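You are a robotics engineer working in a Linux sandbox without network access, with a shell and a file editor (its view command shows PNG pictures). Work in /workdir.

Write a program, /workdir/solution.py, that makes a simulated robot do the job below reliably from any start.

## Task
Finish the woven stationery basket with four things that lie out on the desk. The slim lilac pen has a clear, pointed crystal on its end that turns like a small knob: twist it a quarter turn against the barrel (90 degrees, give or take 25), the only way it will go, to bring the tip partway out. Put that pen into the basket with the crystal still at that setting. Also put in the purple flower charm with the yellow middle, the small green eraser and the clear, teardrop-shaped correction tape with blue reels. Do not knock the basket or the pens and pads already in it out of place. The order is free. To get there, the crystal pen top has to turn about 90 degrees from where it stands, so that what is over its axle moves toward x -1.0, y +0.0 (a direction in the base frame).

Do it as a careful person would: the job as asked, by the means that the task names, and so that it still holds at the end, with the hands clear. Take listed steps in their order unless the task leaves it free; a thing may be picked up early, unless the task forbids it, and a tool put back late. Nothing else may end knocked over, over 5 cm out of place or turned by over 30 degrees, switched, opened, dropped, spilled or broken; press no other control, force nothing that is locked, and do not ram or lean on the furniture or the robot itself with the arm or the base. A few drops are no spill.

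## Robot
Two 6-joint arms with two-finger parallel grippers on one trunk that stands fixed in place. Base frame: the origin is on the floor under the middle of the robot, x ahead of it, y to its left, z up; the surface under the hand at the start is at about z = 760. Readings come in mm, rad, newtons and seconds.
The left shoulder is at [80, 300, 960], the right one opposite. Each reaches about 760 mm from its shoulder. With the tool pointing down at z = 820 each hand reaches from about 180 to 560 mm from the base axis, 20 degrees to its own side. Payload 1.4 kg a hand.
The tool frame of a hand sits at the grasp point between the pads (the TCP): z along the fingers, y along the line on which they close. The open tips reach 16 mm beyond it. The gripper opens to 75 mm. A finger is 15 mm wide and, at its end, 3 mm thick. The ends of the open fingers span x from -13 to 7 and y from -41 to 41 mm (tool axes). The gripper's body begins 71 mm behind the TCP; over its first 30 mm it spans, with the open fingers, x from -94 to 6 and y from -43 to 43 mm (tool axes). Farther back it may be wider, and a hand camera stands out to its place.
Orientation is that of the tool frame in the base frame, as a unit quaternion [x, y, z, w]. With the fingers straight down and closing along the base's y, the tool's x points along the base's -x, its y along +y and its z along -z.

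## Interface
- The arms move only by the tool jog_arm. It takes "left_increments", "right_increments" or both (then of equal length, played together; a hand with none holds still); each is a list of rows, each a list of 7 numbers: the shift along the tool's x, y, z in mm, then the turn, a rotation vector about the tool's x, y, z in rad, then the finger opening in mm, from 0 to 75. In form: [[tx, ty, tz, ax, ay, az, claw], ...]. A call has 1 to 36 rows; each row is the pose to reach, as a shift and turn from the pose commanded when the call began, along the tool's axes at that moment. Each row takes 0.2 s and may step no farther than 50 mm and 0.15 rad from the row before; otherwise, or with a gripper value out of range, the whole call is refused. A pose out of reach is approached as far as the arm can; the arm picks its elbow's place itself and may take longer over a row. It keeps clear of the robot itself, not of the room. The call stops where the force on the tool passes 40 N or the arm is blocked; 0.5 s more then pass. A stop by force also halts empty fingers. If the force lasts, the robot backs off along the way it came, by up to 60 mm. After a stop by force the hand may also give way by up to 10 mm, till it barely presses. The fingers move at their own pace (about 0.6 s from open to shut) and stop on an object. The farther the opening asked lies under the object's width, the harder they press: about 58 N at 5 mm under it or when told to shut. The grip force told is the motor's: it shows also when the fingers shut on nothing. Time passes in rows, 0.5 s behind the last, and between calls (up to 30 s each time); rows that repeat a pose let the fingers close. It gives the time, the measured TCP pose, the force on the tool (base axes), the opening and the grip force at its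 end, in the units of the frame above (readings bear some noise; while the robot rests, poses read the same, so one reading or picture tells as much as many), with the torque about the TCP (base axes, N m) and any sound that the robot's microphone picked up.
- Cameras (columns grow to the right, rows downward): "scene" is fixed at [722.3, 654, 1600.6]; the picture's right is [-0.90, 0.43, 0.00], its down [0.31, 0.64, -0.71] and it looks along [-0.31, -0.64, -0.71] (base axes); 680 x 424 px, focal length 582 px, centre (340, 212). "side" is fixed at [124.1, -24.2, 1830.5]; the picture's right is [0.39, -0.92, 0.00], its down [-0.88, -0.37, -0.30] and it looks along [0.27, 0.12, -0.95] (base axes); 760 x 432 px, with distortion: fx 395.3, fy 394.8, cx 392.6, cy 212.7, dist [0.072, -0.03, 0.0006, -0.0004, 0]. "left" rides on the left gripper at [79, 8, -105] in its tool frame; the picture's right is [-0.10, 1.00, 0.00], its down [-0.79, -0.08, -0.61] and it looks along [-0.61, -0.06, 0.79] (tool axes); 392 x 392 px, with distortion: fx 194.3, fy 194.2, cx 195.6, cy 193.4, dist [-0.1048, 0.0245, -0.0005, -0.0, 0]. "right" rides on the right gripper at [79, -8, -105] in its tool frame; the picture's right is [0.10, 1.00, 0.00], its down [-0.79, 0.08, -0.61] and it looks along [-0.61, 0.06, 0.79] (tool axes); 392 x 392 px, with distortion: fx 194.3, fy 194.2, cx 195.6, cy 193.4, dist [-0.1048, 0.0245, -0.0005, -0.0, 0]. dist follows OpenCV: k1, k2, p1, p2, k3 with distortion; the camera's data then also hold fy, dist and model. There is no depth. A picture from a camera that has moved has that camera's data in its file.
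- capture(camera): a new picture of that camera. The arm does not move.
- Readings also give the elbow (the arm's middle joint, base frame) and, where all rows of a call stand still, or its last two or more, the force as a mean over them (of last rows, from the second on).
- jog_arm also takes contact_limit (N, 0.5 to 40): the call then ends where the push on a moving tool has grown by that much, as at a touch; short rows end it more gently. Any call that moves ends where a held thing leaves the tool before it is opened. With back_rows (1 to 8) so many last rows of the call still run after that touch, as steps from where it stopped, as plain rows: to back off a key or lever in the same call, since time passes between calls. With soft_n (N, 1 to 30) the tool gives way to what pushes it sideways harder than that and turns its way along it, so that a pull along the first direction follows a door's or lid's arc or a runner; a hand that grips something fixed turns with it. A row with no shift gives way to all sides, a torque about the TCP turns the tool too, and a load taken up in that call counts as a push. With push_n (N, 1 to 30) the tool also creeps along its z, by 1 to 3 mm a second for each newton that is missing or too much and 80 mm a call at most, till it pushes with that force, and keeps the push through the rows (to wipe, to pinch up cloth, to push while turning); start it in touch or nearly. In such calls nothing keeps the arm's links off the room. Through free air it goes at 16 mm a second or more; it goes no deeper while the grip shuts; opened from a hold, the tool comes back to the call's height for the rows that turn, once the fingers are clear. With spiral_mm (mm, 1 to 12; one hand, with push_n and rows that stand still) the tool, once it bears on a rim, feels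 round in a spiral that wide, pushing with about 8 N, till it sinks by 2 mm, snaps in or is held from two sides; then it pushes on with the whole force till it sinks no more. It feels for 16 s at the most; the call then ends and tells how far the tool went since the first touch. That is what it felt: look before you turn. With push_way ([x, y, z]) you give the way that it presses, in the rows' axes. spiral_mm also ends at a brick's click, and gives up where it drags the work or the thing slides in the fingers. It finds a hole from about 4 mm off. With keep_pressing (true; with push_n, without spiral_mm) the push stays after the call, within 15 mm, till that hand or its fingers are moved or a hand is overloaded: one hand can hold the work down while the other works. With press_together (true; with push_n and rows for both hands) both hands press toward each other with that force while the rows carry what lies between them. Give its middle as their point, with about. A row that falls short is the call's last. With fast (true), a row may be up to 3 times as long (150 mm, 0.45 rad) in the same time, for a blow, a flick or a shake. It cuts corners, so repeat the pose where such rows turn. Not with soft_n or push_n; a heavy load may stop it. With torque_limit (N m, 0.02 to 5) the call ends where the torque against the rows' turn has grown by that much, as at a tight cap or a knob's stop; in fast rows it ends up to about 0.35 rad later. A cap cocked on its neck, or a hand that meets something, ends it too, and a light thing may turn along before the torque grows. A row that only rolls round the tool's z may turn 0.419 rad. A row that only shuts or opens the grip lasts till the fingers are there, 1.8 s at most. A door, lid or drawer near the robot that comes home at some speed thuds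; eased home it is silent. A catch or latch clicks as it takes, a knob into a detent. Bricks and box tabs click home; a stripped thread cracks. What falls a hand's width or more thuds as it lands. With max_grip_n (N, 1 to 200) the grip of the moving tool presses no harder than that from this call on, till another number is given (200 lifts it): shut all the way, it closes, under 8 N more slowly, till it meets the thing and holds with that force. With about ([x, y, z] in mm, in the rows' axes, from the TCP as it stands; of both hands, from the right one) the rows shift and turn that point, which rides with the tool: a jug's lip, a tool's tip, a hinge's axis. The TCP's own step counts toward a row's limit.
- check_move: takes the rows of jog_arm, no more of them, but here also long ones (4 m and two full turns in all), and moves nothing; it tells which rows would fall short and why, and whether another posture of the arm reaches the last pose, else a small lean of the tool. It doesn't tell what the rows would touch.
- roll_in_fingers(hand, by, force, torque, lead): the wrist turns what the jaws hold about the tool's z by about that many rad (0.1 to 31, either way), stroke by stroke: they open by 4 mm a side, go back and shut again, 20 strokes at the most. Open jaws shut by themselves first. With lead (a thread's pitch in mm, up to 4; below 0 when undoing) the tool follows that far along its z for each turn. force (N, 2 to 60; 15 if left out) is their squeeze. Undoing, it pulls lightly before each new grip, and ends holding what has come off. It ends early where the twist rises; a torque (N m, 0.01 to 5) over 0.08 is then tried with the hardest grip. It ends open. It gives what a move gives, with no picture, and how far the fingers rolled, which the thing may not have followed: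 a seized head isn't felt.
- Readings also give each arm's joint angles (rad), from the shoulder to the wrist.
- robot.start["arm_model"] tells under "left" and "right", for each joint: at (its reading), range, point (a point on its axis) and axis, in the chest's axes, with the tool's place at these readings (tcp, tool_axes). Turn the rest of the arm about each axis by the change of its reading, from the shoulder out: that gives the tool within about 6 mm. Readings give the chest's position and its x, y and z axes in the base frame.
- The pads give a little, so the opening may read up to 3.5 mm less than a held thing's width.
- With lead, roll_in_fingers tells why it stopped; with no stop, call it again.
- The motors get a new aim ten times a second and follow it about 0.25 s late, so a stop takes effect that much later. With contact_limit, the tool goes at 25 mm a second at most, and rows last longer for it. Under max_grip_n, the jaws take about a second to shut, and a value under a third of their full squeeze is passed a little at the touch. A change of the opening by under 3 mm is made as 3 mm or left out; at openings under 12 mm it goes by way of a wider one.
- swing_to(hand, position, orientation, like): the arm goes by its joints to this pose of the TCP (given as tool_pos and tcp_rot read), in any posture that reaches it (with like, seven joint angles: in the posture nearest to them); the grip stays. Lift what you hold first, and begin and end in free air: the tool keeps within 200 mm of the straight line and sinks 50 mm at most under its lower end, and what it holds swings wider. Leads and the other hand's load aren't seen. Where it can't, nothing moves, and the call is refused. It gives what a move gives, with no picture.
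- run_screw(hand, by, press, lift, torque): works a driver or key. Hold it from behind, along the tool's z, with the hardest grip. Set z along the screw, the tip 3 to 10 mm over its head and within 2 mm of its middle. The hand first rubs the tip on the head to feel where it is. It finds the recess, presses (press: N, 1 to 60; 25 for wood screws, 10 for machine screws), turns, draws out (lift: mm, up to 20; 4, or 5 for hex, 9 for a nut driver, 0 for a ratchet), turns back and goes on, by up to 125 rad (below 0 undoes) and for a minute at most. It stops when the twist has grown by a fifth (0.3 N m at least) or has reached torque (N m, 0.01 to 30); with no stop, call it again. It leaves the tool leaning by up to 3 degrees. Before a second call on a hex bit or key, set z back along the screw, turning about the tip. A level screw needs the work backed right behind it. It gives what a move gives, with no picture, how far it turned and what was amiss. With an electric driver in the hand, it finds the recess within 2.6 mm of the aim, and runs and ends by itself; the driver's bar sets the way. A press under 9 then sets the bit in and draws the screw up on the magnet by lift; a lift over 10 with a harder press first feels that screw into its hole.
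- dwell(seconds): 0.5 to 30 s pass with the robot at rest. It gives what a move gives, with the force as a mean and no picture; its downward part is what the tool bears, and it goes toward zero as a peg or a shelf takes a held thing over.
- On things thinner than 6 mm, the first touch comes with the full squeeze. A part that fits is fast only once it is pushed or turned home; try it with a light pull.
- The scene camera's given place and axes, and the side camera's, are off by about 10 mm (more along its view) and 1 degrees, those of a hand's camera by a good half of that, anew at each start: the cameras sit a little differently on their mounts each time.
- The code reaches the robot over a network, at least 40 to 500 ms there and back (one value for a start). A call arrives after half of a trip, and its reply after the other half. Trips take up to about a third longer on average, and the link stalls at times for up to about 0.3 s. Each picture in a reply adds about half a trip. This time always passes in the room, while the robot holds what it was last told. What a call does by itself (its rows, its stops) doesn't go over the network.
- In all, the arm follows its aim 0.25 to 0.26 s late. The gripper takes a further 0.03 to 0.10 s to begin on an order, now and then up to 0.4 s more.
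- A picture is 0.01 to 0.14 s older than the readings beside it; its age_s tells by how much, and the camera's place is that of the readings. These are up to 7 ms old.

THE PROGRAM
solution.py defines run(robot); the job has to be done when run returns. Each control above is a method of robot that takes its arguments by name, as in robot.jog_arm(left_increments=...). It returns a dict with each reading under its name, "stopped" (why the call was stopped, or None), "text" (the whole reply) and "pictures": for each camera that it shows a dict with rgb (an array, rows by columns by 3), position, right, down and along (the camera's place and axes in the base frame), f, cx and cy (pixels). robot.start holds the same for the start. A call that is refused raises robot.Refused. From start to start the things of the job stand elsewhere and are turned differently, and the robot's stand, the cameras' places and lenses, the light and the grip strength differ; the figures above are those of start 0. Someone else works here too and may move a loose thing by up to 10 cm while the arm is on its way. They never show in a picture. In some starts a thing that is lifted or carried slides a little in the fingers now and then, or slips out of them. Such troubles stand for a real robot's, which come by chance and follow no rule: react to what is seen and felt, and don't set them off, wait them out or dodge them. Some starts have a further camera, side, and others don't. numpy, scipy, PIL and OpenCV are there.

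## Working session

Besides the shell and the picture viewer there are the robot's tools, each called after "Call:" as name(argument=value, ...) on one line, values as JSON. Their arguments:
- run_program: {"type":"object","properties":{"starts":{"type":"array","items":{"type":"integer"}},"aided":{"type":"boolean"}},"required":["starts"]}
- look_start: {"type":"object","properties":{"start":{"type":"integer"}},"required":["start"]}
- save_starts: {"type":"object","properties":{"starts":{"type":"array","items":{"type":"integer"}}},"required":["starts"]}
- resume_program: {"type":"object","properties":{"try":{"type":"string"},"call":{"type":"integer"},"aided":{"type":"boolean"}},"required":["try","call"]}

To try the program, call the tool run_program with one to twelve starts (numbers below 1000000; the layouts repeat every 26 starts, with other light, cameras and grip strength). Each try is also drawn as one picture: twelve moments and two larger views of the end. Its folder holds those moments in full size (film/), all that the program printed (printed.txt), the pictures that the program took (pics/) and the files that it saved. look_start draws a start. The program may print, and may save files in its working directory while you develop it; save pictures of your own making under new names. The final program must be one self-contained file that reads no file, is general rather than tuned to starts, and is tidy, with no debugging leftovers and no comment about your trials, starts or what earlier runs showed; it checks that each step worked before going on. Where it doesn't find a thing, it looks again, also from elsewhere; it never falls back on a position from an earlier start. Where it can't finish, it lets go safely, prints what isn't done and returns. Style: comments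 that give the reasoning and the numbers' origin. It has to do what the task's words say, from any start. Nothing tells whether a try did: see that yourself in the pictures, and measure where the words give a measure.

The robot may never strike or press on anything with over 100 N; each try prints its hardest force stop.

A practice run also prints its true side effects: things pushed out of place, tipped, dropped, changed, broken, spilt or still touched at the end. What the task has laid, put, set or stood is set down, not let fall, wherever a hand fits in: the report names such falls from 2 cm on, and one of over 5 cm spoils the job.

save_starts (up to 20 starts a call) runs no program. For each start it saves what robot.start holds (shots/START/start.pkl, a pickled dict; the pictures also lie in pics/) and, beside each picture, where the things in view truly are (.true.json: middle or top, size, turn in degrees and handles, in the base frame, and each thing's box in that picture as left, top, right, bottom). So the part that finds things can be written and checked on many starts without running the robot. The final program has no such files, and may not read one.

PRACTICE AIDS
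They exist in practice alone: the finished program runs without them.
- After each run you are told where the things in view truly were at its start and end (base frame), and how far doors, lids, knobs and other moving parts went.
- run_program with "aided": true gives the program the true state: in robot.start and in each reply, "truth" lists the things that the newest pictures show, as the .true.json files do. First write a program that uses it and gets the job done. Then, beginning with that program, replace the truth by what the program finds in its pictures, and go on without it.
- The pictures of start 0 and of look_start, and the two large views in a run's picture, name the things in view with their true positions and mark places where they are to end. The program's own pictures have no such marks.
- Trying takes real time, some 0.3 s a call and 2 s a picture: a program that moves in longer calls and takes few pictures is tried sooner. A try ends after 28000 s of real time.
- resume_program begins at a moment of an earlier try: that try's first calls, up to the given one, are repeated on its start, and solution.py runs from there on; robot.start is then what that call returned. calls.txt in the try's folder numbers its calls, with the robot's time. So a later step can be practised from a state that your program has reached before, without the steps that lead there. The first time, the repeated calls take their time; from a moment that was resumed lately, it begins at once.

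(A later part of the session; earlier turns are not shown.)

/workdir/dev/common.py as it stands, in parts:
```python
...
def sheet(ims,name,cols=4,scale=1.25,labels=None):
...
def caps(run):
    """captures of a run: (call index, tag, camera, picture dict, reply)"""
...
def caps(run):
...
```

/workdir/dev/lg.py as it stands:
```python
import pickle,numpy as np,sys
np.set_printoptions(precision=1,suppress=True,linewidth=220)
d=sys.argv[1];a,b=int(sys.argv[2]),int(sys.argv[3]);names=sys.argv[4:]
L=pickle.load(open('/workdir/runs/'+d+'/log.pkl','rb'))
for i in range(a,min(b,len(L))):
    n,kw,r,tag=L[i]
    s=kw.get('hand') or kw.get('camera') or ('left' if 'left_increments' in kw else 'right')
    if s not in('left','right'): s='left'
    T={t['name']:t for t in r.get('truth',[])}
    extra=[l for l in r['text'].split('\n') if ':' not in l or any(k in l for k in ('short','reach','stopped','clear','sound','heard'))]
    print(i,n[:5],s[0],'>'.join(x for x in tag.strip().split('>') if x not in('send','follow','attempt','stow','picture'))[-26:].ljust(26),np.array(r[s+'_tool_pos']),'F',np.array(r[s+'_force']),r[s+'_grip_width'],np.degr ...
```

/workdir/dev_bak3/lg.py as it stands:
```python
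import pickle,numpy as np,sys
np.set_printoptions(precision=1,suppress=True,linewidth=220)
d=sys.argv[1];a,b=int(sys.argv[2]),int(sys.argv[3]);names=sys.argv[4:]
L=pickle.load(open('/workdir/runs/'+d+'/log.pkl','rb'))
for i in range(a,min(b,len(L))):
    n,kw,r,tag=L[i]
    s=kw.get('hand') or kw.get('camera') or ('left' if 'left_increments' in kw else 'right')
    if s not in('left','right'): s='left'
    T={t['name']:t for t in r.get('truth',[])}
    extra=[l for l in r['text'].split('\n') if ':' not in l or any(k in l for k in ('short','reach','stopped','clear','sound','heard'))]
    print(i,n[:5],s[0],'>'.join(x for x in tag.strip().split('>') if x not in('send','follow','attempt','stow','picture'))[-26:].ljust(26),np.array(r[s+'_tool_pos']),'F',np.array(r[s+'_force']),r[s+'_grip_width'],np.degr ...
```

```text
MOVED [('floral click pen', 9, 5), ('teal highlighter', 18, 10), ('teal highlighter cap', 21, 10), ('clear pencil cap', 3, 0), ('floral pen button', 13, 0)]

start 15: the program ran to its end; ended at 496 s after 299 calls; force stops 0; side effects: none; picture: runs/020_start15/film.png
truly, at the start (base frame, mm): lilac crystal pen middle [330.0, -73.0, 764.0], turned 0.0 degrees; crystal pen top middle [331.0, -161.0, 766.0], turned to 0.0 degrees (shut 0.0, open 180.0); woven basket middle [683.0, -5.0, 809.0], turned -90.0 degrees; flower charm middle [413.0, 207.0, 766.0], turned -103.0 degrees; marbled eraser middle [272.0, 175.0, 765.0], turned 77.0 degrees; correction tape middle [307.0, -290.0, 766.0], turned -144.0 degrees; correction tape takeup reel middle [308.0, -292.0, 765.0], turned to -0.0 degrees (shut 0.0, open 360.0); correction tape supply reel middle [297.0, -277.0, 765.0], turned to -0.0 degrees (shut 0.0, open 360.0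); order pad middle [585.0, 340.0, 764.0], turned -86.0 degrees; floral pocket mirror middle [541.0, 155.0, 765.0], turned -130.0 degrees; cream note card middle [540.0, 490.0, 761.0], turned -90.0 degrees; long marker cap middle [571.0, -68.0, 775.0], turned 83.0 degrees; grey floral bag clip lever middle [570.0, 68.0, 781.0], turned to -0.0 degrees (shut 0.0, open 20.0); grey floral bag clip middle [572.0, 70.0, 775.0], turned -55.0 degrees; empty tape core middle [700.0, -300.0, 767.0], turned -90.0 degrees; green note card middle [640.0, 490.0, 761.0], turned -90.0 degrees
truly, at the end (base frame, mm): lilac crystal pen middle [707.0, -10.0, 785.0], turned -169.0 degrees; crystal pen top middle [690.0, 76.0, 786.0], turned to 92.6 degrees (shut 0.0, open 180.0); woven basket middle [683.0, -5.0, 809.0], turned -90.0 degrees; flower charm middle [646.0, -42.0, 783.0], turned -37.0 degrees; marbled eraser middle [657.0, 3.0, 780.0], turned 146.0 degrees; correction tape middle [694.0, 25.0, 775.0], turned -130.0 degrees; order pad middle [585.0, 340.0, 764.0], turned -86.0 degrees; floral pocket mirror middle [541.0, 155.0, 765.0], turned -130.0 degrees; paper flower middle [590.0, 585.0, 760.0], turned -80.0 degrees; green note card middle [640.0, 490.0, 761.0], turned -90.0 degrees; ink pad lid middle [534.0, 680.0, 775.0], turned to -0.0 degrees (shut 0.0, open 178.0); ink pad middle [534.0, 680.0, 767.0], turned -90.0 degrees; blue card offcut middle [610.0, -620.0, 760.0], turned -28.0 degrees; empty tape core middle [700.0, -300.0, 767.0], turned -90.0 degrees; label maker power key middle [737.0, -442.0, 801.0], slid to -0.0 (shut 0.0, open 2.0); grey floral bag clip lever middle [569.0, 68.0, 781.0], turned to -0.0 degrees (shut 0.0, open 20.0)
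truly, parts that move: crystal pen top turns from 0 (shut) to 180 (open) degrees: 0 at the start, 0 to 92.6 on the way, 92.6 at the end; correction tape takeup reel turns from 0 (shut) to 360 (open) degrees: -0 at the start, -0 to -0 on the way, -0 at the end; correction tape supply reel turns from 0 (shut) to 360 (open) degrees: -0 at the start, -0 to -0 on the way, 0 at the end; grey floral bag clip lever turns from 0 (shut) to 20 (open) degrees: -0 at the start, -0 to -0 on the way, -0 at the end; ink pad lid turns from 0 (shut) to 178 (open) degrees: -0 at the start, -0 to -0 on the way, -0 at the end; lemon print bag clip lever turns from 0 (shut) to 20 (open) degrees: -0 at the start, -0 to -0 on the way, -0 at the end; biscuit clip lever turns from 0 (shut) to 16 (open) degrees: -0 at the start, -0 to -0 on the way, -0 at the end; floral pen button slides from 0 (shut) to 5 (open) mm: -0 at the start, -0 to -0 on the way, -0 at the end
760. ]
look eraser 0.0 0.03 off [ 4.2  0.9 99.3]
look eraser 0.0 0.05 off [ 2.7  0.3 37.9]
touched [268.  165.8 777.2] [ 0.1 -0.3 17.2]
gripped 24.8 [268.6 162.  776.7]
lifted 24.8 [265.6 163.5 836. ] #162 true [269. 173. 823.] in tool [-2.1  9.9 13. ] 
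drop eraser left [-40.  15.   0.] 17 [-24.9  73.5  22.2  51.7   5.5 -88.5]
low [644.2  -2.8 821.3] [-0.3 -0.4  4.7] #169 true [649.   1. 802.] in tool [-3.6  8.6 18. ] 
touched [649.6  -6.  810.6] [ 7.9 -4.9  6.7] #170 true [655.  -2. 791.] in tool [-4.   9.  18.2] 
PLACED eraser left planned 17 moved [  5.   4. -11.] rel [-24.   7. -28.]
search pen right 0.33 [ 317.9 -106.3  760. ]
search pen right 0.03 [319.5 -96.1 760. ]
look pen 0.0 0.01 off [  5.1  -5.1 104.1]
look pen 0.0 0.03 off [ 4.4 -3.9 38.3]
look pen 0.0 0.03 off [-1.2 -0.6 38.3]
touched [333.  -82.  775.4] [18.8  1.8 15.4]
gripped 6.2 [325.7 -83.6 774.8]
lifted 6.2 [320.  -87.9 829.3] #204 true [318. -78. 818.] in tool [-10.2   1.4  11.1] 
presented right 1.0 grip 39.75792594723073 #208 true [335. -77. 835.] in tool [-7.4 -5.4 16.8] 
   residuals [2.924561459300244, 1.2075689469412572, 3.8336134202422647]
pen at [ -9.2 -11.5  -3.4] [-2.4  3.5 -2.3] vs true [-13.4  -3.1  -5.3]
   residuals [1.8435084718206807, 2.0953307163917994, 1.058645151013865]
pen at [-0.5 -0.3  0.3] [ 0.4  0.2 -0. ] vs true [-14.1  -3.7  -4.4]
before (array([318.3, -30.4, 927.7]), array([-0.1,  0.5,  0.9]), 0.1)
closed 10.8 (array([319.3, -31.5, 927.8]), array([-0.1,  0.4,  0.9]), 0.2)
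twisted 22 10.8 (array([318.3, -31.7, 929.9]), array([-0.1,  0.4,  0.9]), 22.1)
twisted 46 10.8 (array([319.3, -31.6, 929.8]), array([-0.1,  0.4,  0.9]), 45.4)
twisted 69 10.8 (array([319.4, -31.7, 930.9]), array([-0.1,  0.4,  0.9]), 69.1)
twisted 93 10.8 (array([319.4, -31.5, 928.8]), array([-0.1,  0.4,  0.9]), 92.5)
drop pen right [ 0. 45.  0.] 32 [ 20.5  74.5  26.8  37.7   2.4 107.2]
low [689.7 -11.2 830.9] [0.1 0.5 8.3] #256 true [695. -13. 827.] in tool [-3.4  1.7  5.7] 
touched [696.1  -7.6 785.9] [  9.2   5.1 -23.3] #258 true [702. -10. 783.] in tool [-4.   2.6  5.2] 
PLACED pen right planned 32 moved [5. 0. 2.] rel [ 24.  -5. -24.]
MOVED [('long marker cap', 3, 1), ('white pencil', 3, 1), ('pink flower magnet', 3, 2), ('yellow flower magnet', 3, 2), ('mint sticky note pad', 3, 2), ('floral click pen', 4, 0), ('teal highlighter', 4, 2), ('teal highlighter cap', 4, 2), ('clear pencil cap', 3, 1), ('floral pen button', 6, 0), ('floral washi tape', 6, -1), ('magenta washi tape', 5, -8)]

start 19: the program ran to its end; ended at 514 s after 345 calls; force stops 0; side effects: none; picture: runs/020_start19/film.png
truly, at the start (base frame, mm): lilac crystal pen middle [330.0, -73.0, 764.0], turned 0.0 degrees; crystal pen top middle [331.0, -161.0, 766.0], turned to 0.0 degrees (shut 0.0, open 180.0); woven basket middle [683.0, -5.0, 809.0], turned -90.0 degrees; flower charm middle [271.0, 204.0, 766.0], turned 175.0 degrees; marbled eraser middle [314.0, 143.0, 765.0], turned 94.0 degrees; correction tape middle [477.0, -384.0, 766.0], turned 143.0 degrees; correction tape supply reel middle [487.0, -370.0, 765.0], turned to -0.0 degrees (shut 0.0, open 360.0); correction tape takeup reel middle [476.0, -385.0, 765.0], turned to -0.0 degrees (shut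 0.0, open 360.0); order pad middle [585.0, 340.0, 764.0], turned -86.0 degrees; floral pocket mirror middle [541.0, 155.0, 765.0], turned -130.0 degrees; cream note card middle [540.0, 490.0, 761.0], turned -90.0 degrees; long marker cap middle [571.0, -68.0, 775.0], turned 83.0 degrees; grey floral bag clip lever middle [570.0, 68.0, 781.0], turned to -0.0 degrees (shut 0.0, open 20.0); grey floral bag clip middle [572.0, 70.0, 775.0], turned -55.0 degrees; empty tape core middle [700.0, -300.0, 767.0], turned -90.0 degrees; pink flower magnet middle [638.0, 98.0, 783.0], turned -90.0 degrees
truly, at the end (base frame, mm): lilac crystal pen middle [694.0, -19.0, 786.0], turned -166.0 degrees; crystal pen top middle [674.0, 66.0, 785.0], turned to 94.4 degrees (shut 0.0, open 180.0); woven basket middle [683.0, -5.0, 809.0], turned -90.0 degrees; flower charm middle [662.0, 10.0, 781.0], turned -119.0 degrees; marbled eraser middle [651.0, 10.0, 793.0], turned 161.0 degrees; correction tape middle [609.0, -37.0, 783.0], turned 59.0 degrees; cream note card middle [540.0, 490.0, 761.0], turned -90.0 degrees; order pad middle [585.0, 340.0, 764.0], turned -86.0 degrees; green note card middle [640.0, 490.0, 761.0], turned -90.0 degrees; floral pocket mirror middle [541.0, 155.0, 765.0], turned -130.0 degrees; blue card offcut middle [610.0, -620.0, 760.0], turned -28.0 degrees; empty tape core middle [700.0, -300.0, 767.0], turned -90.0 degrees; label maker power key middle [737.0, -442.0, 801.0], slid to -0.0 (shut 0.0, open 2.0); grey floral bag clip lever middle [569.0, 68.0, 781.0], turned to -0.0 degrees (shut 0.0, open 20.0); label maker print key middle [737.0, -498.0, 801.0], slid to -0.0 (shut 0.0, open 2.0); long marker cap middle [571.0, -68.0, 775.0], turned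 83.0 degrees
truly, parts that move: crystal pen top turns from 0 (shut) to 180 (open) degrees: 0 at the start, 0 to 94.4 on the way, 94.4 at the end; correction tape supply reel turns from 0 (shut) to 360 (open) degrees: -0 at the start, -1 to -0 on the way, -1 at the end; correction tape takeup reel turns from 0 (shut) to 360 (open) degrees: -0 at the start, -0.2 to -0 on the way, -0.2 at the end; grey floral bag clip lever turns from 0 (shut) to 20 (open) degrees: -0 at the start, -0 to -0 on the way, -0 at the end; ink pad lid turns from 0 (shut) to 178 (open) degrees: -0 at the start, -0 to -0 on the way, -0 at the end; lemon print bag clip lever turns from 0 (shut) to 20 (open) degrees: -0 at the start, -0 to -0 on the way, -0 at the end; label maker power key slides from 0 (shut) to 2 (open) mm: -0 at the start, -0 to -0 on the way, -0 at the end; biscuit clip lever turns from 0 (shut) to 16 (open) degrees: -0 at the start, -0 to -0 on the way, -0 at the end
 -52.1 812.3] [ 0.   0.8 -1.1] #183 true [617. -52. 800.] in tool [ 1.1 -2.9 12.2] 
touched [618.7 -47.7 808.7] [7.3 6.3 7. ] #184 true [621. -47. 797.] in tool [ 1.6 -2.9 11.5] 
PLACED tape right planned 11 moved [  2.   1. -17.] rel [-59. -40. -29.]
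search eraser left 0.09 [292.2 146.3 760. ]
look eraser 0.0 0.02 off [ -7.8  -5.1 102.1]
look eraser 0.0 0.05 off [-3.8  0.2 38.3]
look eraser 0.0 0.05 off [-0.3  1.1 38.3]
touched [311.8 143.1 776.1] [ 3.   2.  16.1]
gripped 24.9 [311.2 145.1 775.9]
lifted 24.6 [307.4 148.2 833. ] #216 true [309. 146. 821.] in tool [-1.6 -2.5 11.9] 
drop eraser left [-40.  15.   0.] 16 [ -26.6   72.1   23.3   57.9   11.8 -102.1]
low [631.8   4.4 820.2] [-0.1  0.4  5.3] #221 true [638.   6. 817.] in tool [-2.4 -3.3  5.9] 
touched [642.4   0.7 801.7] [13.2 -4.7 -0.7] #223 true [649.   2. 799.] in tool [-2.2 -3.7  5.8] 
PLACED eraser left planned 16 moved [ 4.  2. -4.] rel [-32.  10. -15.]
search pen right 0.13 [ 330.  -105.3  760. ]
look pen 0.0 0.03 off [ -9.9   2.3 102.9]
look pen 0.0 0.03 off [ 4.   0.5 38.4]
look pen 0.0 0.03 off [ 1.6 -1.9 36.7]
touched [331.9 -79.3 777.7] [18.3  2.5 17.6]
gripped 6.4 [330.4 -79.2 777.3]
lifted 6.4 [326.7 -81.8 830.7] #258 true [328. -76. 817.] in tool [-6.  -1.5 13.6] 
presented right 1.0 grip 40.990767199598366 #262 true [330. -80. 837.] in tool [-8.   1.9 12.1] 
   residuals [1.79414375313443, 0.3199991912893886, 2.0786587444235183]
pen at [  4.1  -7.4 -17.5] [ 0.  -1.3  0.6] vs true [1.2 3.2 9. ]
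   residuals [2.4567330797607667, 1.4095942988123962, 1.9800655617369898]
pen at [2.3 1.8 4.8] [ 0.1  0.2 -0.1] vs true [-0.1  5.8  4.3]
before (array([314.2, -34.8, 931.9]), array([-0.1,  0.4,  0.9]), -0.0)
closed 10.8 (array([315.3, -35.9, 932. ]), array([-0.1,  0.4,  0.9]), 0.3)
twisted 23 10.8 (array([314.3, -36.2, 935.1]), array([-0.1,  0.4,  0.9]), 23.2)
twisted 46 10.8 (array([315.5, -36.2, 935.1]), array([-0.1,  0.4,  0.9]), 46.6)
twisted 69 10.6 (array([315.5, -36.2, 936.2]), array([-0.1,  0.4,  0.9]), 70.5)
twisted 93 10.6 (array([316.5, -37.1, 934.1]), array([-0.1,  0.4,  0.9]), 94.4)
drop pen right [ 0. 30.  0.] 31 [ 20.1  73.2  26.9  43.    3.1 105.9]
low [677.  -18.6 827.4] [-0.3  0.4  5. ] #302 true [683. -25. 813.] in tool [-10.2  -3.6  13. ] 
touched [684.9 -13.7 800.6] [10.3  6.3 -8.7] #304 true [693. -20. 788.] in tool [-10.3  -1.4  12.5] 
PLACED pen right planned 31 moved [ 1.  0. -2.] rel [ 11. -14. -23.]
MOVED [('teal highlighter', 8, 1), ('teal highlighter cap', 8, 1)]

start 20: the program ran to its end; ended at 447 s after 269 calls; force stops 0; side effects: none; picture: runs/020_start20/film.png
truly, at the start (base frame, mm): lilac crystal pen middle [330.0, -123.0, 764.0], turned 0.0 degrees; crystal pen top middle [331.0, -211.0, 766.0], turned to 0.0 degrees (shut 0.0, open 180.0); woven basket middle [683.0, -55.0, 809.0], turned -90.0 degrees; flower charm middle [338.0, 153.0, 766.0], turned 9.0 degrees; marbled eraser middle [439.0, 116.0, 765.0], turned 167.0 degrees; correction tape middle [382.0, -496.0, 766.0], turned 139.0 degrees; correction tape supply reel middle [393.0, -483.0, 765.0], turned to -0.0 degrees (shut 0.0, open 360.0); order pad middle [585.0, 290.0, 764.0], turned -86.0 degrees; correction tape takeup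 reel middle [381.0, -497.0, 765.0], turned to -0.0 degrees (shut 0.0, open 360.0); cream note card middle [540.0, 440.0, 761.0], turned -90.0 degrees; floral pocket mirror middle [541.0, 105.0, 765.0], turned -130.0 degrees; long marker cap middle [571.0, -118.0, 775.0], turned 83.0 degrees; green note card middle [640.0, 440.0, 761.0], turned -90.0 degrees; white pencil middle [625.0, -113.0, 774.0], turned 83.0 degrees; black twin marker middle [636.0, -126.0, 775.0], turned 83.0 degrees; flower sticky note pad middle [684.0, -188.0, 772.0], turned -90.0 degrees
truly, at the end (base frame, mm): lilac crystal pen middle [696.0, -67.0, 787.0], turned -177.0 degrees; crystal pen top middle [692.0, 21.0, 785.0], turned to 93.4 degrees (shut 0.0, open 180.0); woven basket middle [683.0, -55.0, 809.0], turned -90.0 degrees; flower charm middle [661.0, -100.0, 781.0], turned 88.0 degrees; marbled eraser middle [717.0, -64.0, 780.0], turned 155.0 degrees; correction tape middle [614.0, -88.0, 783.0], turned 62.0 degrees; cream note card middle [540.0, 440.0, 761.0], turned -90.0 degrees; order pad middle [585.0, 290.0, 764.0], turned -86.0 degrees; paper flower middle [590.0, 535.0, 760.0], turned -80.0 degrees; ink pad lid middle [534.0, 630.0, 775.0], turned to -0.0 degrees (shut 0.0, open 178.0); ink pad middle [534.0, 630.0, 767.0], turned -90.0 degrees; green note card middle [640.0, 440.0, 761.0], turned -90.0 degrees; floral pocket mirror middle [541.0, 105.0, 765.0], turned -130.0 degrees; long marker cap middle [571.0, -118.0, 775.0], turned 83.0 degrees; empty tape core middle [700.0, -350.0, 767.0], turned -90.0 degrees; blue card offcut middle [610.0, -670.0, 760.0], turned -28.0 degrees
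truly, parts that move: crystal pen top turns from 0 (shut) to 180 (open) degrees: 0 at the start, 0 to 93.4 on the way, 93.4 at the end; correction tape supply reel turns from 0 (shut) to 360 (open) degrees: -0 at the start, -0 to -0 on the way, 0 at the end; correction tape takeup reel turns from 0 (shut) to 360 (open) degrees: -0 at the start, -0 to -0 on the way, 0 at the end; ink pad lid turns from 0 (shut) to 178 (open) degrees: -0 at the start, -0 to -0 on the way, -0 at the end; grey floral bag clip lever turns from 0 (shut) to 20 (open) degrees: -0 at the start, -0 to -0 on the way, -0 at the end; blue pocket notebook cover turns from 0 (shut) to 175 (open) degrees: -0 at the start, -0 to -0 on the way, -0 at the end; lemon print bag clip lever turns from 0 (shut) to 20 (open) degrees: -0 at the start, -0 to -0 on the way, -0 at the end; biscuit clip lever turns from 0 (shut) to 16 (open) degrees: -0 at the start, -0 to -0 on the way, -0 at the end
anned 11 moved [-1. -2. -2.] rel [-49. -43. -21.]
search eraser left 0.03 [424.7 131.3 760. ]
look eraser 0.0 0.03 off [-22.7  15.4 103.5]
look eraser 0.0 0.03 off [-4.9 -1.4 39. ]
look eraser 0.0 0.05 off [-1.9  2.5 34.3]
touched [444.7 105.7 778.6] [ 2.9 -4.8 18.5]
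gripped 24.8 [445.8 104.9 778.8]
lifted 24.7 [441.8 107.4 826.5] #137 true [440. 119. 812.] in tool [11.3 -3.  14.5] 
drop eraser left [-10.   0.   0.] 20 [-32.   76.8  25.1  29.6  -7.5  86.6]
low [673.  -58.5 819.9] [ 0.8 -1.2  1.4] #144 true [683. -50. 804.] in tool [14.7 -8.8 11.4] 
touched [677.8 -61.1 811.5] [ 8.2 -5.4  6.8] #145 true [689. -52. 796.] in tool [15.8 -8.4 11.3] 
PLACED eraser left planned 20 moved [ 13. -12. -12.] rel [ 19.  -9. -25.]
search pen right 1.95 [ 355.2 -213.1  760. ]
search pen right 0.05 [ 348.9 -134.   760. ]
look pen 0.0 0.02 off [  5.   24.3 103.2]
look pen 0.0 0.01 off [ 4.2  0.1 38. ]
look pen 0.0 0.01 off [ 1.5 -2.6 36.4]
touched [ 328.2 -124.1  775.2] [19.3  1.4 15.2]
gripped 6.2 [ 326.9 -124.3  775.4]
lifted 6.2 [ 322.  -129.5  831.5] #180 true [ 328. -128.  819.] in tool [-2.3 -6.1 12.3] 
presented right 1.0 grip 38.004813236235364 #185 true [335. -76. 835.] in tool [-6.3 -2.  17.6] 
   residuals [4.388451912752988, 2.0884967306815967, 3.5233385177413097]
pen at [ -4.9  -6.2 -18.4] [-5.3  0.8 -1.4] vs true [-5.4  3.9  5.4]
   residuals [3.0864794505004456, 2.1462662153581302, 2.5140244062423265]
pen at [-2.5 -1.2  5. ] [-1.1 -0.9  0.2] vs true [-8.4  0.1  0.6]
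before (array([315.3, -28.4, 926.5]), array([-0.2,  0.5,  0.9]), -0.0)
closed 10.6 (array([315.3, -28.4, 926.5]), array([-0.2,  0.5,  0.9]), 0.0)
twisted 22 10.6 (array([314.4, -29.7, 930.7]), array([-0.2,  0.4,  0.9]), 22.3)
twisted 46 10.6 (array([314.4, -29.7, 931.7]), array([-0.2,  0.4,  0.9]), 46.1)
twisted 70 10.5 (array([314.3, -29.9, 932.8]), array([-0.2,  0.4,  0.9]), 70.1)
twisted 93 10.5 (array([314.4, -29.8, 931.8]), array([-0.2,  0.4,  0.9]), 93.4)
drop pen right [ 0. 30.  0.] 30 [ 15.8  73.   24.9  49.2   2.8 105.7]
low [687.4 -69.5 825.1] [1.8 0.6 2.9] #226 true [691. -71. 806.] in tool [-5.3 -7.1 17.4] 
touched [694.6 -65.7 801.2] [11.8  5.2 -8.1] #228 true [699. -67. 784.] in tool [-5.1 -6.  16. ] 
PLACED pen right planned 30 moved [-3.  0.  3.] rel [ 13. -12. -22.]
MOVED [('floral click pen', 16, 9), ('giant paper clip', 4, 2), ('teal highlighter', 17, 12), ('teal highlighter cap', 28, 12), ('floral pen button', 27, 0), ('floral washi tape', 1, 4), ('magenta washi tape', 3, 4)]

start 22: the program ran to its end; ended at 923 s after 551 calls; force stops 0; side effects: none; picture: runs/020_start22/film.png
truly, at the start (base frame, mm): lilac crystal pen middle [380.0, -73.0, 764.0], turned 0.0 degrees; crystal pen top middle [381.0, -161.0, 766.0], turned to 0.0 degrees (shut 0.0, open 180.0); woven basket middle [733.0, -5.0, 809.0], turned -90.0 degrees; flower charm middle [372.0, 41.0, 766.0], turned 18.0 degrees; marbled eraser middle [371.0, 227.0, 765.0], turned 7.0 degrees; correction tape middle [452.0, -236.0, 766.0], turned -48.0 degrees; correction tape supply reel middle [440.0, -247.0, 765.0], turned to -0.0 degrees (shut 0.0, open 360.0); correction tape takeup reel middle [454.0, -235.0, 765.0], turned to -0.0 degrees (shut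 0.0, open 360.0); floral pocket mirror middle [591.0, 155.0, 765.0], turned -130.0 degrees; order pad middle [635.0, 340.0, 764.0], turned -86.0 degrees; cream note card middle [590.0, 490.0, 761.0], turned -90.0 degrees; long marker cap middle [621.0, -68.0, 775.0], turned 83.0 degrees; grey floral bag clip lever middle [620.0, 68.0, 781.0], turned to -0.0 degrees (shut 0.0, open 20.0); grey floral bag clip middle [622.0, 70.0, 775.0], turned -55.0 degrees; empty tape core middle [750.0, -300.0, 767.0], turned -90.0 degrees; lemon print bag clip lever middle [627.0, 32.0, 781.0], turned to -0.0 degrees (shut 0.0, open 20.0)
truly, at the end (base frame, mm): lilac crystal pen middle [760.0, -40.0, 777.0], turned 151.0 degrees; crystal pen top middle [701.0, -104.0, 788.0], turned to 94.9 degrees (shut 0.0, open 180.0); woven basket middle [733.0, -5.0, 809.0], turned -90.0 degrees; flower charm middle [710.0, -48.0, 781.0], turned 66.0 degrees; marbled eraser middle [682.0, -51.0, 785.0], turned 161.0 degrees; correction tape middle [711.0, 14.0, 782.0], turned -144.0 degrees; cream note card middle [590.0, 490.0, 761.0], turned -90.0 degrees; order pad middle [635.0, 340.0, 764.0], turned -86.0 degrees; paper flower middle [640.0, 585.0, 760.0], turned -80.0 degrees; floral pocket mirror middle [591.0, 155.0, 765.0], turned -130.0 degrees; ink pad lid middle [584.0, 680.0, 775.0], turned to -0.0 degrees (shut 0.0, open 178.0); green note card middle [690.0, 490.0, 761.0], turned -90.0 degrees; ink pad middle [584.0, 680.0, 767.0], turned -90.0 degrees; blue card offcut middle [660.0, -620.0, 760.0], turned -28.0 degrees
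truly, parts that move: crystal pen top turns from 0 (shut) to 180 (open) degrees: 0 at the start, 0 to 94.9 on the way, 94.9 at the end; correction tape supply reel turns from 0 (shut) to 360 (open) degrees: -0 at the start, -0.2 to -0 on the way, -0.2 at the end; correction tape takeup reel turns from 0 (shut) to 360 (open) degrees: -0 at the start, -0 to -0 on the way, -0 at the end; grey floral bag clip lever turns from 0 (shut) to 20 (open) degrees: -0 at the start, -0 to -0 on the way, -0 at the end; lemon print bag clip lever turns from 0 (shut) to 20 (open) degrees: -0 at the start, -0 to -0 on the way, -0 at the end; ink pad lid turns from 0 (shut) to 178 (open) degrees: -0 at the start, -0 to -0 on the way, -0 at the end; floral pen button slides from 0 (shut) to 5 (open) mm: -0 at the start, -0 to -0 on the way, -0 at the end; biscuit clip lever turns from 0 (shut) to 16 (open) degrees: -0 at the start, -0 to -0 on the way, -0 at the end
ok pen 0.0 0.03 off [ 1.8  5.8 38.4]
look pen 0.0 0.02 off [-0.4 -0.2 37.8]
touched [386.  -60.8 777.4] [18.6  0.9 17.3]
gripped 6.2 [392.  -59.  777.2]
lifted 6.2 [389.1 -61.1 829. ] #418 true [394. -81. 814.] in tool [19.6 -5.5 15.2] 
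   [stopped] 420 stopped in row 11 (right hand): the held thing left the tool; the commanded pose is now the measured one
Trouble: stopped in row 11 (right hand): the held thing left the tool; the commanded pose is now the measured one.
search pen right 0.06 [311.4 -21.2 760. ]
look pen 0.0 0.03 off [ 38.  -17.5 104.3]
look pen 0.0 0.07 off [ -0.8   1.7 103.7]
look pen 0.0 0.09 off [-16.   -3.2  37.6]
look pen 0.0 0.08 off [-3.1 -1.8 37.6]
look pen 0.0 0.07 off [ 0.1 -0.4 37.9]
touched [318.6 -39.2 778. ] [17.9  1.7 18. ]
gripped 6.1 [313.5 -32.4 777.6]
lifted 6.1 [310.1 -28.4 827.6] #465 true [317. -36. 813.] in tool [ -2.5 -10.8  14. ] 
presented left 1.0 grip 39.991827625013684 #469 true [365.  71. 826.] in tool [-12.   12.   28.2] 
   residuals [4.8351211218234, 0.6553766256664378, 4.267985085575546]
pen at [-24.9   8.7  -0.4] [-5.4 -4.2 -3.4] vs true [-15.9   4.3 -14.7]
   residuals [1.7093871068585107, 2.0702196688859775, 3.5020592724109245]
pen at [-6.8  6.7 -0.8] [-1.8  2.7  1.1] vs true [-21.7  11.7 -11.3]
before (array([343. ,  29.4, 920. ]), array([-0.2, -0.4,  0.9]), 2.1)
closed 13.1 (array([342. ,  30.6, 920. ]), array([-0.2, -0.4,  0.9]), 2.4)
twisted 22 13.1 (array([344.1,  30.4, 919. ]), array([-0.2, -0.4,  0.9]), 24.2)
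twisted 46 13.1 (array([345.3,  31.3, 918. ]), array([-0.2, -0.4,  0.9]), 48.0)
twisted 70 13.1 (array([346.2,  31.3, 917. ]), array([-0.2, -0.4,  0.9]), 71.9)
twisted 93 13.1 (array([346.3,  31.2, 916.9]), array([-0.2, -0.4,  0.9]), 94.8)
drop pen left [-10. -60.   0.] 48 [ -22.1   78.1   29.5   15.5   -1.6 -109. ]
low [718.6 -17.4 835.6] [-0.4 -0.7  1.3] #508 true [721. -20. 841.] in tool [ 3.5 -5.4 -0.1] 
touched [723.5 -20.1 798.3] [  6.9  -4.4 -21.9] #510 true [725. -23. 806.] in tool [ 4.6 -6.8 -1.6] 
PLACED pen left planned 48 moved [ 35. -18. -27.] rel [ 27. -35. -32.]
MOVED [('long marker cap', 12, 5), ('grey floral bag clip lever', 5, 0), ('grey floral bag clip', 5, 8), ('lemon print bag clip lever', 4, 0), ('white pencil', 9, 5), ('black twin marker', 7, 5), ('beaded pen', 3, 2), ('lemon print bag clip', 5, 4), ('teal highlighter', 9, 1), ('floral click pen', 3, 1), ('giant paper clip', 2, 0), ('teal highlighter cap', 9, 1), ('floral pen button', 3, 0), ('clear pencil cap', 4, 5)]

start 23: the program ran to its end; ended at 453 s after 296 calls; force stops 0; side effects: none; picture: runs/020_start23/film.png
truly, at the start (base frame, mm): lilac crystal pen middle [330.0, -123.0, 764.0], turned 0.0 degrees; crystal pen top middle [331.0, -211.0, 766.0], turned to 0.0 degrees (shut 0.0, open 180.0); woven basket middle [683.0, -55.0, 809.0], turned -90.0 degrees; flower charm middle [240.0, 87.0, 766.0], turned -106.0 degrees; marbled eraser middle [264.0, 225.0, 765.0], turned -107.0 degrees; correction tape middle [518.0, -344.0, 766.0], turned -149.0 degrees; correction tape supply reel middle [509.0, -330.0, 765.0], turned to -0.0 degrees (shut 0.0, open 360.0); correction tape takeup reel middle [518.0, -346.0, 765.0], turned to -0.0 degrees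 (shut 0.0, open 360.0); order pad middle [585.0, 290.0, 764.0], turned -86.0 degrees; cream note card middle [540.0, 440.0, 761.0], turned -90.0 degrees; floral pocket mirror middle [541.0, 105.0, 765.0], turned -130.0 degrees; long marker cap middle [571.0, -118.0, 775.0], turned 83.0 degrees; green note card middle [640.0, 440.0, 761.0], turned -90.0 degrees; white pencil middle [625.0, -113.0, 774.0], turned 83.0 degrees; black twin marker middle [636.0, -126.0, 775.0], turned 83.0 degrees; flower sticky note pad middle [684.0, -188.0, 772.0], turned -90.0 degrees
truly, at the end (base frame, mm): lilac crystal pen middle [712.0, -20.0, 781.0], turned -163.0 degrees; crystal pen top middle [687.0, 64.0, 783.0], turned to 92.8 degrees (shut 0.0, open 180.0); woven basket middle [683.0, -55.0, 809.0], turned -90.0 degrees; flower charm middle [646.0, -28.0, 776.0], turned -150.0 degrees; marbled eraser middle [623.0, -74.0, 787.0], turned -35.0 degrees; correction tape middle [645.0, -47.0, 788.0], turned -139.0 degrees; order pad middle [585.0, 290.0, 764.0], turned -86.0 degrees; floral pocket mirror middle [541.0, 105.0, 765.0], turned -130.0 degrees; long marker cap middle [571.0, -118.0, 775.0], turned 83.0 degrees; empty tape core middle [700.0, -350.0, 767.0], turned -90.0 degrees; blue card offcut middle [610.0, -670.0, 760.0], turned -28.0 degrees; white pencil middle [625.0, -113.0, 774.0], turned 83.0 degrees; label maker power key middle [737.0, -492.0, 801.0], slid to -0.0 (shut 0.0, open 2.0); flower sticky note pad middle [684.0, -188.0, 772.0], turned -90.0 degrees; black twin marker middle [636.0, -126.0, 775.0], turned 83.0 degrees; beaded pen middle [655.0, -142.0, 775.0], turned 85.0 degrees
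truly, parts that move: crystal pen top turns from 0 (shut) to 180 (open) degrees: 0 at the start, 0 to 92.8 on the way, 92.8 at the end; correction tape supply reel turns from 0 (shut) to 360 (open) degrees: -0 at the start, -0 to -0 on the way, 0 at the end; correction tape takeup reel turns from 0 (shut) to 360 (open) degrees: -0 at the start, -0 to -0 on the way, 0 at the end; ink pad lid turns from 0 (shut) to 178 (open) degrees: -0 at the start, -0 to -0 on the way, -0 at the end; grey floral bag clip lever turns from 0 (shut) to 20 (open) degrees: -0 at the start, -0 to -0 on the way, -0 at the end; lemon print bag clip lever turns from 0 (shut) to 20 (open) degrees: -0 at the start, -0 to -0 on the way, -0 at the end; label maker power key slides from 0 (shut) to 2 (open) mm: -0 at the start, -0 to -0 on the way, -0 at the end; biscuit clip lever turns from 0 (shut) to 16 (open) degrees: -0 at the start, -0 to -0 on the way, -0 at the end
tape right planned 14 moved [ 0.  1. -4.] rel [-46.  21. -21.]
search eraser left 0.93 [263.6 223.9 760. ]
search eraser left 0.6 [268.  230.4 760. ]
search eraser left 0.08 [254.  206.2 760. ]
look eraser 0.0 0.04 off [ -0.2  23.2 100.1]
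look eraser 0.0 0.05 off [-1.8 -0.2 38.3]
touched [264.2 227.  775.9] [ 3.1  0.  15.9]
gripped 26.2 [264.6 227.2 775.9]
lifted 25.9 [260.3 228.7 837.8] #163 true [259. 225. 826.] in tool [ 0.7 -3.9 11.8] 
drop eraser left [-70. -15.   0.] 17 [-29.1  71.   28.3  47.7   0.2 -90.2]
low [606.8 -55.2 815.7] [-2.1  0.6 -0.4] #170 true [610. -62. 814.] in tool [ 4.4 -4.1  4.8] 
touched [616.1 -63.  794.3] [ 9.9 -8.6 -9.2] #172 true [620. -69. 794.] in tool [ 3.3 -4.8  4.1] 
PLACED eraser left planned 17 moved [ 6. -4. -7.] rel [-57. -18. -22.]
search pen right 0.01 [ 317.6 -143.4  760. ]
look pen 0.0 0.02 off [ -2.5 -10.9 104. ]
look pen 0.0 0.02 off [ 4.9 -2.4 39. ]
look pen 0.0 0.03 off [ 0.2 -0.3 38.4]
touched [ 333.1 -124.8  775.3] [18.3  2.7 15.2]
gripped 6.2 [ 325.9 -126.5  774.6]
lifted 6.2 [ 320.8 -130.8  830.7] #203 true [ 320. -127.  819.] in tool [-4.   0.  11.7] 
presented right 1.0 grip 39.971539628304484 #207 true [334. -80. 835.] in tool [-9.8 -1.2 13.9] 
   residuals [1.1296532859035595, 1.1110635795843096, 0.9925675530180385]
pen at [  7.2   2.  -25.5] [ 3.6  1.4 -0.4] vs true [5.4 5.1 9.8]
   residuals [0.45872214848413734, 0.5109789252271958, 0.4287286904233191]
pen at [1.8 0.9 7.1] [ 0.6  0.2 -0.1] vs true [2.5 7.2 2.8]
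before (array([324.3, -28.7, 927.5]), array([-0.1,  0.5,  0.9]), 0.1)
closed 10.5 (array([325.4, -28.7, 927.5]), array([-0.1,  0.5,  0.9]), 0.8)
twisted 22 10.5 (array([324.3, -30.1, 931.7]), array([-0.1,  0.5,  0.9]), 22.7)
twisted 46 10.5 (array([324.3, -30.3, 932.8]), array([-0.1,  0.5,  0.9]), 46.1)
twisted 69 10.5 (array([325.5, -30.3, 933.8]), array([-0.1,  0.5,  0.9]), 69.1)
twisted 93 10.5 (array([325.5, -30.1, 930.7]), array([-0.1,  0.5,  0.9]), 92.8)
drop pen right [ 0. 60.  0.] 26 [17.4 76.2 27.9 32.2 12.  97.7]
low [693.  -19.7 817.3] [1.9 0.9 2.7] #253 true [704. -23. 807.] in tool [-9.2  0.7 12.4] 
touched [699.1 -17.9 797.5] [10.9  3.6 -3.8] #255 true [710. -21. 788.] in tool [-8.8  0.7 11.8] 
PLACED pen right planned 26 moved [ 2.  0. -7.] rel [ 29.  35. -28.]
MOVED [('giant paper clip', 5, 3), ('teal highlighter', 12, 3), ('teal highlighter cap', 10, 3), ('floral pen button', 2, 0), ('whale sticky note pack', 2, -1), ('floral washi tape', 11, 3), ('magenta washi tape', 6, 5)]
```

```bash
cd /workdir; grep -v "^look\|^   resid\|^twisted\|^low\|^touched" runs/020_start22/printed.txt | cut -c1-200; grep -h "Trouble" runs/020_start{13,14,15,19,20,23}/printed.txt | cut -c1-150
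```

```text
left shift [-0.  -1.3 -0.9] 0.71 [array([713.,  -3., 828.]), array([689. ,   1.5, 828. ]), array([672.5,  -4.5, 828. ])]
right shift [-4.3 -2.5  1.5] 0.6 [array([759.5,  18. , 828. ]), array([758.,  21., 828.]), array([756.5,  27. , 828. ])]
basket [726.    4.5 828. ] [array([731. ,  -4.5, 828. ]), array([689.,  -3., 828.]), array([758.,  21., 828.])] true [733.  -5. 809.]
search charm left 0.82 [524.  594.2 760. ]
search charm left 0.72 [380.2  19.2 760. ]
search charm left 0.08 [356.1  37.9 760. ]
gripped 43.8 [367.1  50.8 777.3]
lifted 43.8 [362.2  54.4 828.1] #59 true [366.  47. 816.] in tool [-0.8 -8.8 11.7] 
drop charm left [-50. -15.   0.] 26 [-25.4  74.7  22.4  42.8   8.8 -90.2]
PLACED charm left planned 26 moved [ 16. -12. -20.] rel [-36. -29. -24.]
search tape right 0.07 [ 456.2 -258.4  760. ]
gripped 29.8 [ 522.7 -220.8  775.2]
lifted 29.8 [ 522.  -221.1  829. ] #108 true [ 512. -230.  817.] in tool [13.3 -2.5 11.8] 
drop tape right [ 10. -30.   0.] 22 [  23.9   79.6   25.2   22.2    0.6 -110.4]
Trouble: the tape does not get down into the basket.
search tape right 0.2 [ 532.2 -206.7  760. ]
gripped 30.2 [ 517.4 -224.2  778.3]
lifted 30.2 [ 512.2 -226.   824.6] #165 true [ 506. -231.  810.] in tool [ 9.9 -1.5 13.3] 
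drop tape right [-30.   0.   0.] 19 [23.2 77.1 22.6 35.3  1.  89. ]
PLACED tape right planned 19 moved [  8.   6. -13.] rel [-32.  32. -31.]
search eraser left 0.35 [382.8 202.1 760. ]
search eraser left 0.05 [360.8 209.8 760. ]
gripped 25.0 [360.9 235.  772. ]
lifted 24.8 [355.9 235.6 828.2] #208 true [360. 228. 820.] in tool [-8.3  2.9  8. ] 
drop eraser left [-50. -45.   0.] 20 [-25.7  76.4  24.2  34.4   1.2 -91.2]
PLACED eraser left planned 20 moved [ 2. -1. -1.] rel [-51. -46. -24.]
search pen right 0.1 [396.3 -86.3 760. ]
gripped 6.2 [384.5 -51.9 777.3]
lifted 6.2 [380.3 -56.1 825.3] #251 true [386. -75. 811.] in tool [18.8 -5.1 14.7] 
presented right 1.0 grip 33.00564976862154 #257 true [388. -75. 841.] in tool [-2.   9.7 13.2] 
Trouble: the crystal cannot be made out.
search pen right 0.1 [396.7 -87.7 760. ]
gripped 6.2 [386.3 -53.8 777.4]
   [stopped] 314 stopped in row 6 (right hand): the held thing left the tool; the commanded pose is now the measured one
Trouble: stopped in row 6 (right hand): the held thing left the tool; the commanded pose is now the measured one.
search pen right 0.1 [401.8 -92.5 760. ]
gripped 6.2 [390.7 -58.5 777.2]
lifted 6.2 [385.3 -62.7 827. ] #354 true [390. -82. 812.] in tool [19.  -5.2 15.2] 
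presented right 1.0 grip 32.95890570510488 #359 true [387. -74. 842.] in tool [-1.5  9.  13.3] 
Trouble: the crystal cannot be made out.
search pen right 0.11 [404.9 -92.5 760. ]
gripped 6.2 [392.  -59.  777.2]
lifted 6.2 [389.1 -61.1 829. ] #418 true [394. -81. 814.] in tool [19.6 -5.5 15.2] 
   [stopped] 420 stopped in row 11 (right hand): the held thing left the tool; the commanded pose is now the measured one
Trouble: stopped in row 11 (right hand): the held thing left the tool; the commanded pose is now the measured one.
search pen right 0.06 [311.4 -21.2 760. ]
gripped 6.1 [313.5 -32.4 777.6]
lifted 6.1 [310.1 -28.4 827.6] #465 true [317. -36. 813.] in tool [ -2.5 -10.8  14. ] 
presented left 1.0 grip 39.991827625013684 #469 true [365.  71. 826.] in tool [-12.   12.   28.2] 
pen at [-24.9   8.7  -0.4] [-5.4 -4.2 -3.4] vs true [-15.9   4.3 -14.7]
pen at [-6.8  6.7 -0.8] [-1.8  2.7  1.1] vs true [-21.7  11.7 -11.3]
before (array([343. ,  29.4, 920. ]), array([-0.2, -0.4,  0.9]), 2.1)
closed 13.1 (array([342. ,  30.6, 920. ]), array([-0.2, -0.4,  0.9]), 2.4)
drop pen left [-10. -60.   0.] 48 [ -22.1   78.1   29.5   15.5   -1.6 -109. ]
PLACED pen left planned 48 moved [ 35. -18. -27.] rel [ 27. -35. -32.]
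MOVED [('long marker cap', 12, 5), ('grey floral bag clip lever', 5, 0), ('grey floral bag clip', 5, 8), ('lemon print bag clip lever', 4, 0), ('white pencil', 9, 5), ('black twin marker', 7, 5), ('be
Trouble: stopped in row 5 (right hand): the held thing left the tool; the commanded pose is now the measured one.
Trouble: the fingers did not close properly on the tape.
Trouble: stopped in row 5 (left hand): the held thing left the tool; the commanded pose is now the measured one.
```

View /workdir/runs/020_start22/film.png

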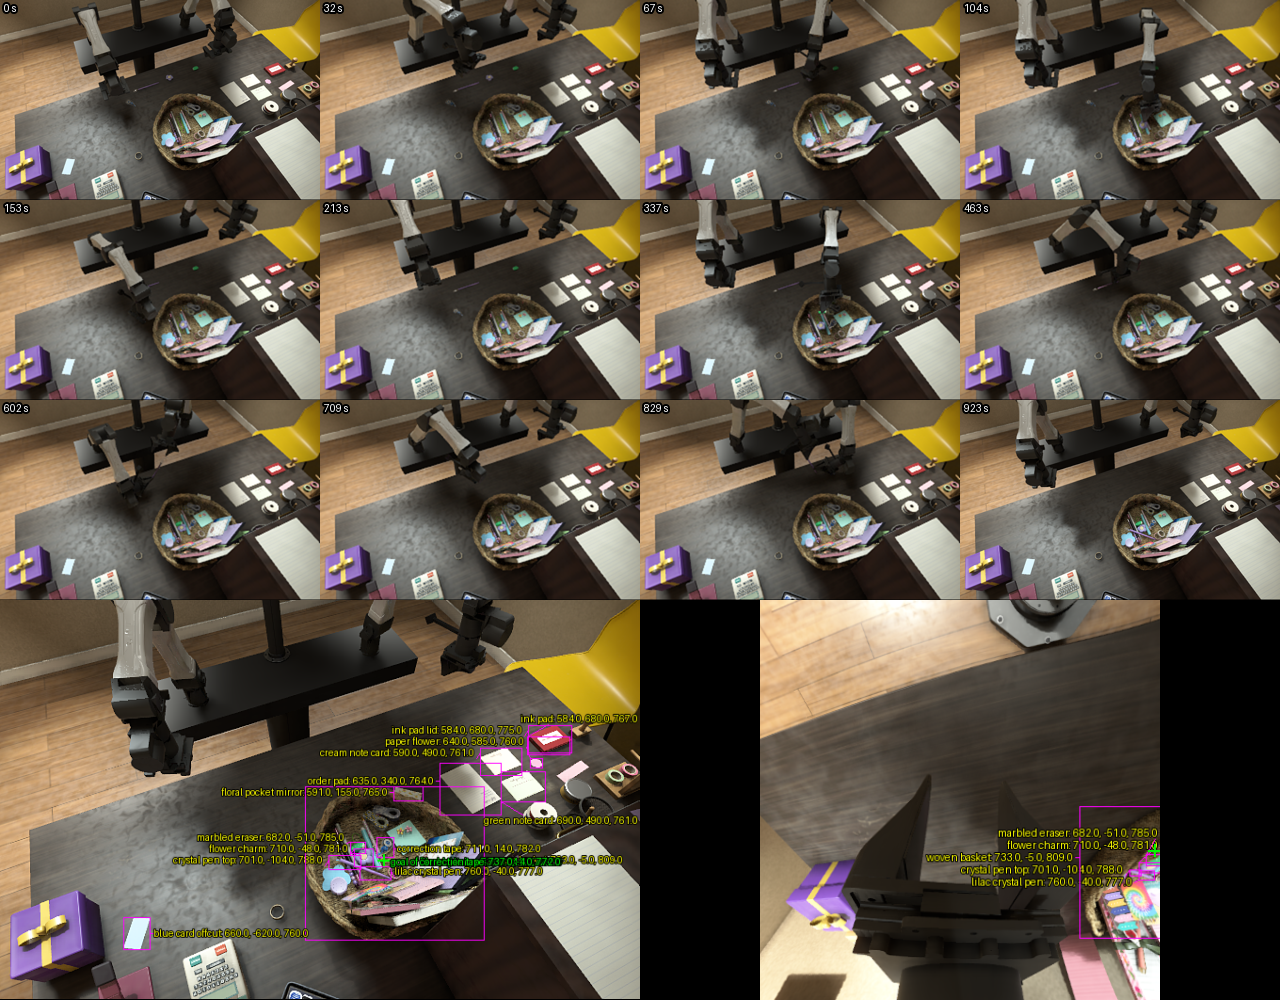

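```bash
cd /workdir; grep -n "resid\|drop tape\|^low\|^touched" runs/020_start22/printed.txt | cut -c1-170 | head -24; python dev/lg.py 020_start22 109 122 "supply reel" | cut -c1-200; python - <<'E'
import sys; sys.path.insert(0,'dev')
from common import *
C=caps('runs/020_start22')
sel=[c for c in C if 255<c[0]<290 and ('twist' in c[1] or 'present' in c[1])]
print([(c[0],c[1][-20:],c[2]) for c in sel])
sheet([c[3]['rgb'] for c in sel],'c22.png',cols=4,scale=1,labels=[c[0] for c in sel])
E
```

```text
10:touched [370.2  46.9 777.9] [ 1.5  2.6 17.9]
14:low [672.7  -9.1 826.2] [0.6 1.3 1. ] #64 true [673. -16. 831.] in tool [ 5.8 -5.6 -2.4] 
15:touched [680.3 -13.3 798.9] [ 10.7  -4.2 -13. ] #66 true [681. -21. 806.] in tool [ 6.3 -7.8 -3.3] 
24:touched [ 524.1 -222.1  775.8] [ 6.2  2.1 15.6]
27:drop tape right [ 10. -30.   0.] 22 [  23.9   79.6   25.2   22.2    0.6 -110.4]
28:low [742.7 -38.5 831.9] [1.  3.  7.3] #115 true [756. -49. 800.] in tool [ 6.6 25.8 24.4] 
29:touched [748.4 -36.1 831.6] [ 9.3  6.6 21.1] #116 true [761. -47. 801.] in tool [ 6.5 26.1 22.2] 
35:touched [ 516.4 -223.7  778.4] [ 2.1  0.5 18.3]
38:drop tape right [-30.   0.   0.] 19 [23.2 77.1 22.6 35.3  1.  89. ]
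39:low [686.2  19.3 833.5] [ 3.3  1.4 13.7] #172 true [689.  14. 801.] in tool [ -5.9 -23.8  22.2] 
40:touched [689.9  24.4 821.4] [ 9.7  7.6 15.1] #173 true [694.  21. 791.] in tool [ -4.9 -21.8  21.3] 
47:touched [368.2 235.3 773.3] [ 1.8 -3.7 13.2]
51:low [672.4 -39.5 822. ] [ 0.2 -0.6  2.9] #215 true [675. -47. 825.] in tool [ 5.8 -5.9  1.9] 
52:touched [678.3 -42.2 781.4] [  8.8  -4.6 -24.2] #217 true [680. -50. 786.] in tool [ 6.4 -6.6  0.5] 
58:touched [376.6 -54.2 777.6] [18.3  1.5 17.6]
67:touched [378.8 -55.3 777.5] [19.4  2.5 17.4]
75:touched [384.9 -60.8 777.2] [18.   2.  17.2]
84:touched [386.  -60.8 777.4] [18.6  0.9 17.3]
95:touched [318.6 -39.2 778. ] [17.9  1.7 18. ]
99:   residuals [4.8351211218234, 0.6553766256664378, 4.267985085575546]
101:   residuals [1.7093871068585107, 2.0702196688859775, 3.5020592724109245]
110:low [718.6 -17.4 835.6] [-0.4 -0.7  1.3] #508 true [721. -20. 841.] in tool [ 3.5 -5.4 -0.1] 
111:touched [723.5 -20.1 798.3] [  6.9  -4.4 -21.9] #510 true [725. -23. 806.] in tool [ 4.6 -6.8 -1.6] 
109 swing r place>travel>sync          [ 522.5 -221.   830.1] F [ 0.6 -0.3  0.1] 29.8 [ 11  62  44  73  90 -19] [[512.0, -230.0, 818.0]]
110 jog_a r place>travel               [752.9 -41.6 921.9] F [-9.7 -4.3  0.6] 29.8 [  24   70   39    9   90 -110] [[768.0, -51.0, 888.0]]
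111 jog_a r place>settle               [752.9 -37.5 918.9] F [-4.4 -2.4  1. ] 29.8 [  24   71   38    9   90 -110] [[768.0, -47.0, 885.0]]
112 jog_a r place>settle               [752.7 -35.9 919.2] F [-5.4 -2.5  0.8] 29.8 [  24   71   38    9   89 -111] [[768.0, -45.0, 885.0]]
113 jog_a r place>settle               [751.9 -36.4 911.6] F [4.6 0.9 0.9] 29.8 [  24   72   39    8   89 -111] [[767.0, -46.0, 877.0]]
114 captu r place>look                 [751.9 -36.4 911.6] F [4.6 0.9 0.9] 29.8 [  24   72   39    8   89 -111] [[767.0, -46.0, 877.0]]
115 jog_a r place                      [742.7 -38.5 831.9] F [-9.  -5.5  1.6] 29.8 [  24   78   40    7   89 -111] [[756.0, -49.0, 800.0]]
116 jog_a r place>touch_down>stay      [748.4 -36.1 831.6] F [1.9 1.4 2.5] 29.8 [  24   80   38    5   89 -111] [[761.0, -47.0, 801.0]]
117 jog_a r place                      [749.5 -38.  873.2] F [-4.  -1.3 -1.2] 29.8 [  24   76   36   12   89 -111] [[760.0, -47.0, 839.0]]
118 swing l recover>sync               [336.2 400.6 938.1] F [-3.6 -1.4 -0.1] 55.8 [-20  15  97  68  90   0] [[760.0, -47.0, 839.0]]
119 swing l recover>park>travel>sync   [336.1 400.7 938. ] F [0.2 0.2 0.3] 55.8 [-20  15  97  68  90   0] [[760.0, -47.0, 839.0]]
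120 jog_a l recover>park>travel        [335.5 400.7 937.9] F [3.  1.5 1.3] 55.8 [-20  15  97  68  90   0] [[760.0, -47.0, 839.0]]
121 swing r recover>sync               [749.4 -38.2 871.1] F [ 3.   2.  -0.1] 29.8 [  24   76   35   12   89 -111] [[759.0, -47.0, 837.0]]Traceback (most recent call last):
  File "<stdin>", line 3, in <module>
  File "/workdir/dev/common.py", line 61, in caps
    L=pickle.load(open(d+'/log.pkl','rb'));out=[]
                  ~~~~^^^^^^^^^^^^^^^^^^^
FileNotFoundError: [Errno 2] No such file or directory: '/workdir/runs/runs/020_start22/log.pkl'
```

View /workdir/view/c22.png

```text
The path /workdir/view/c22.png does not exist. Please provide a valid path.
```

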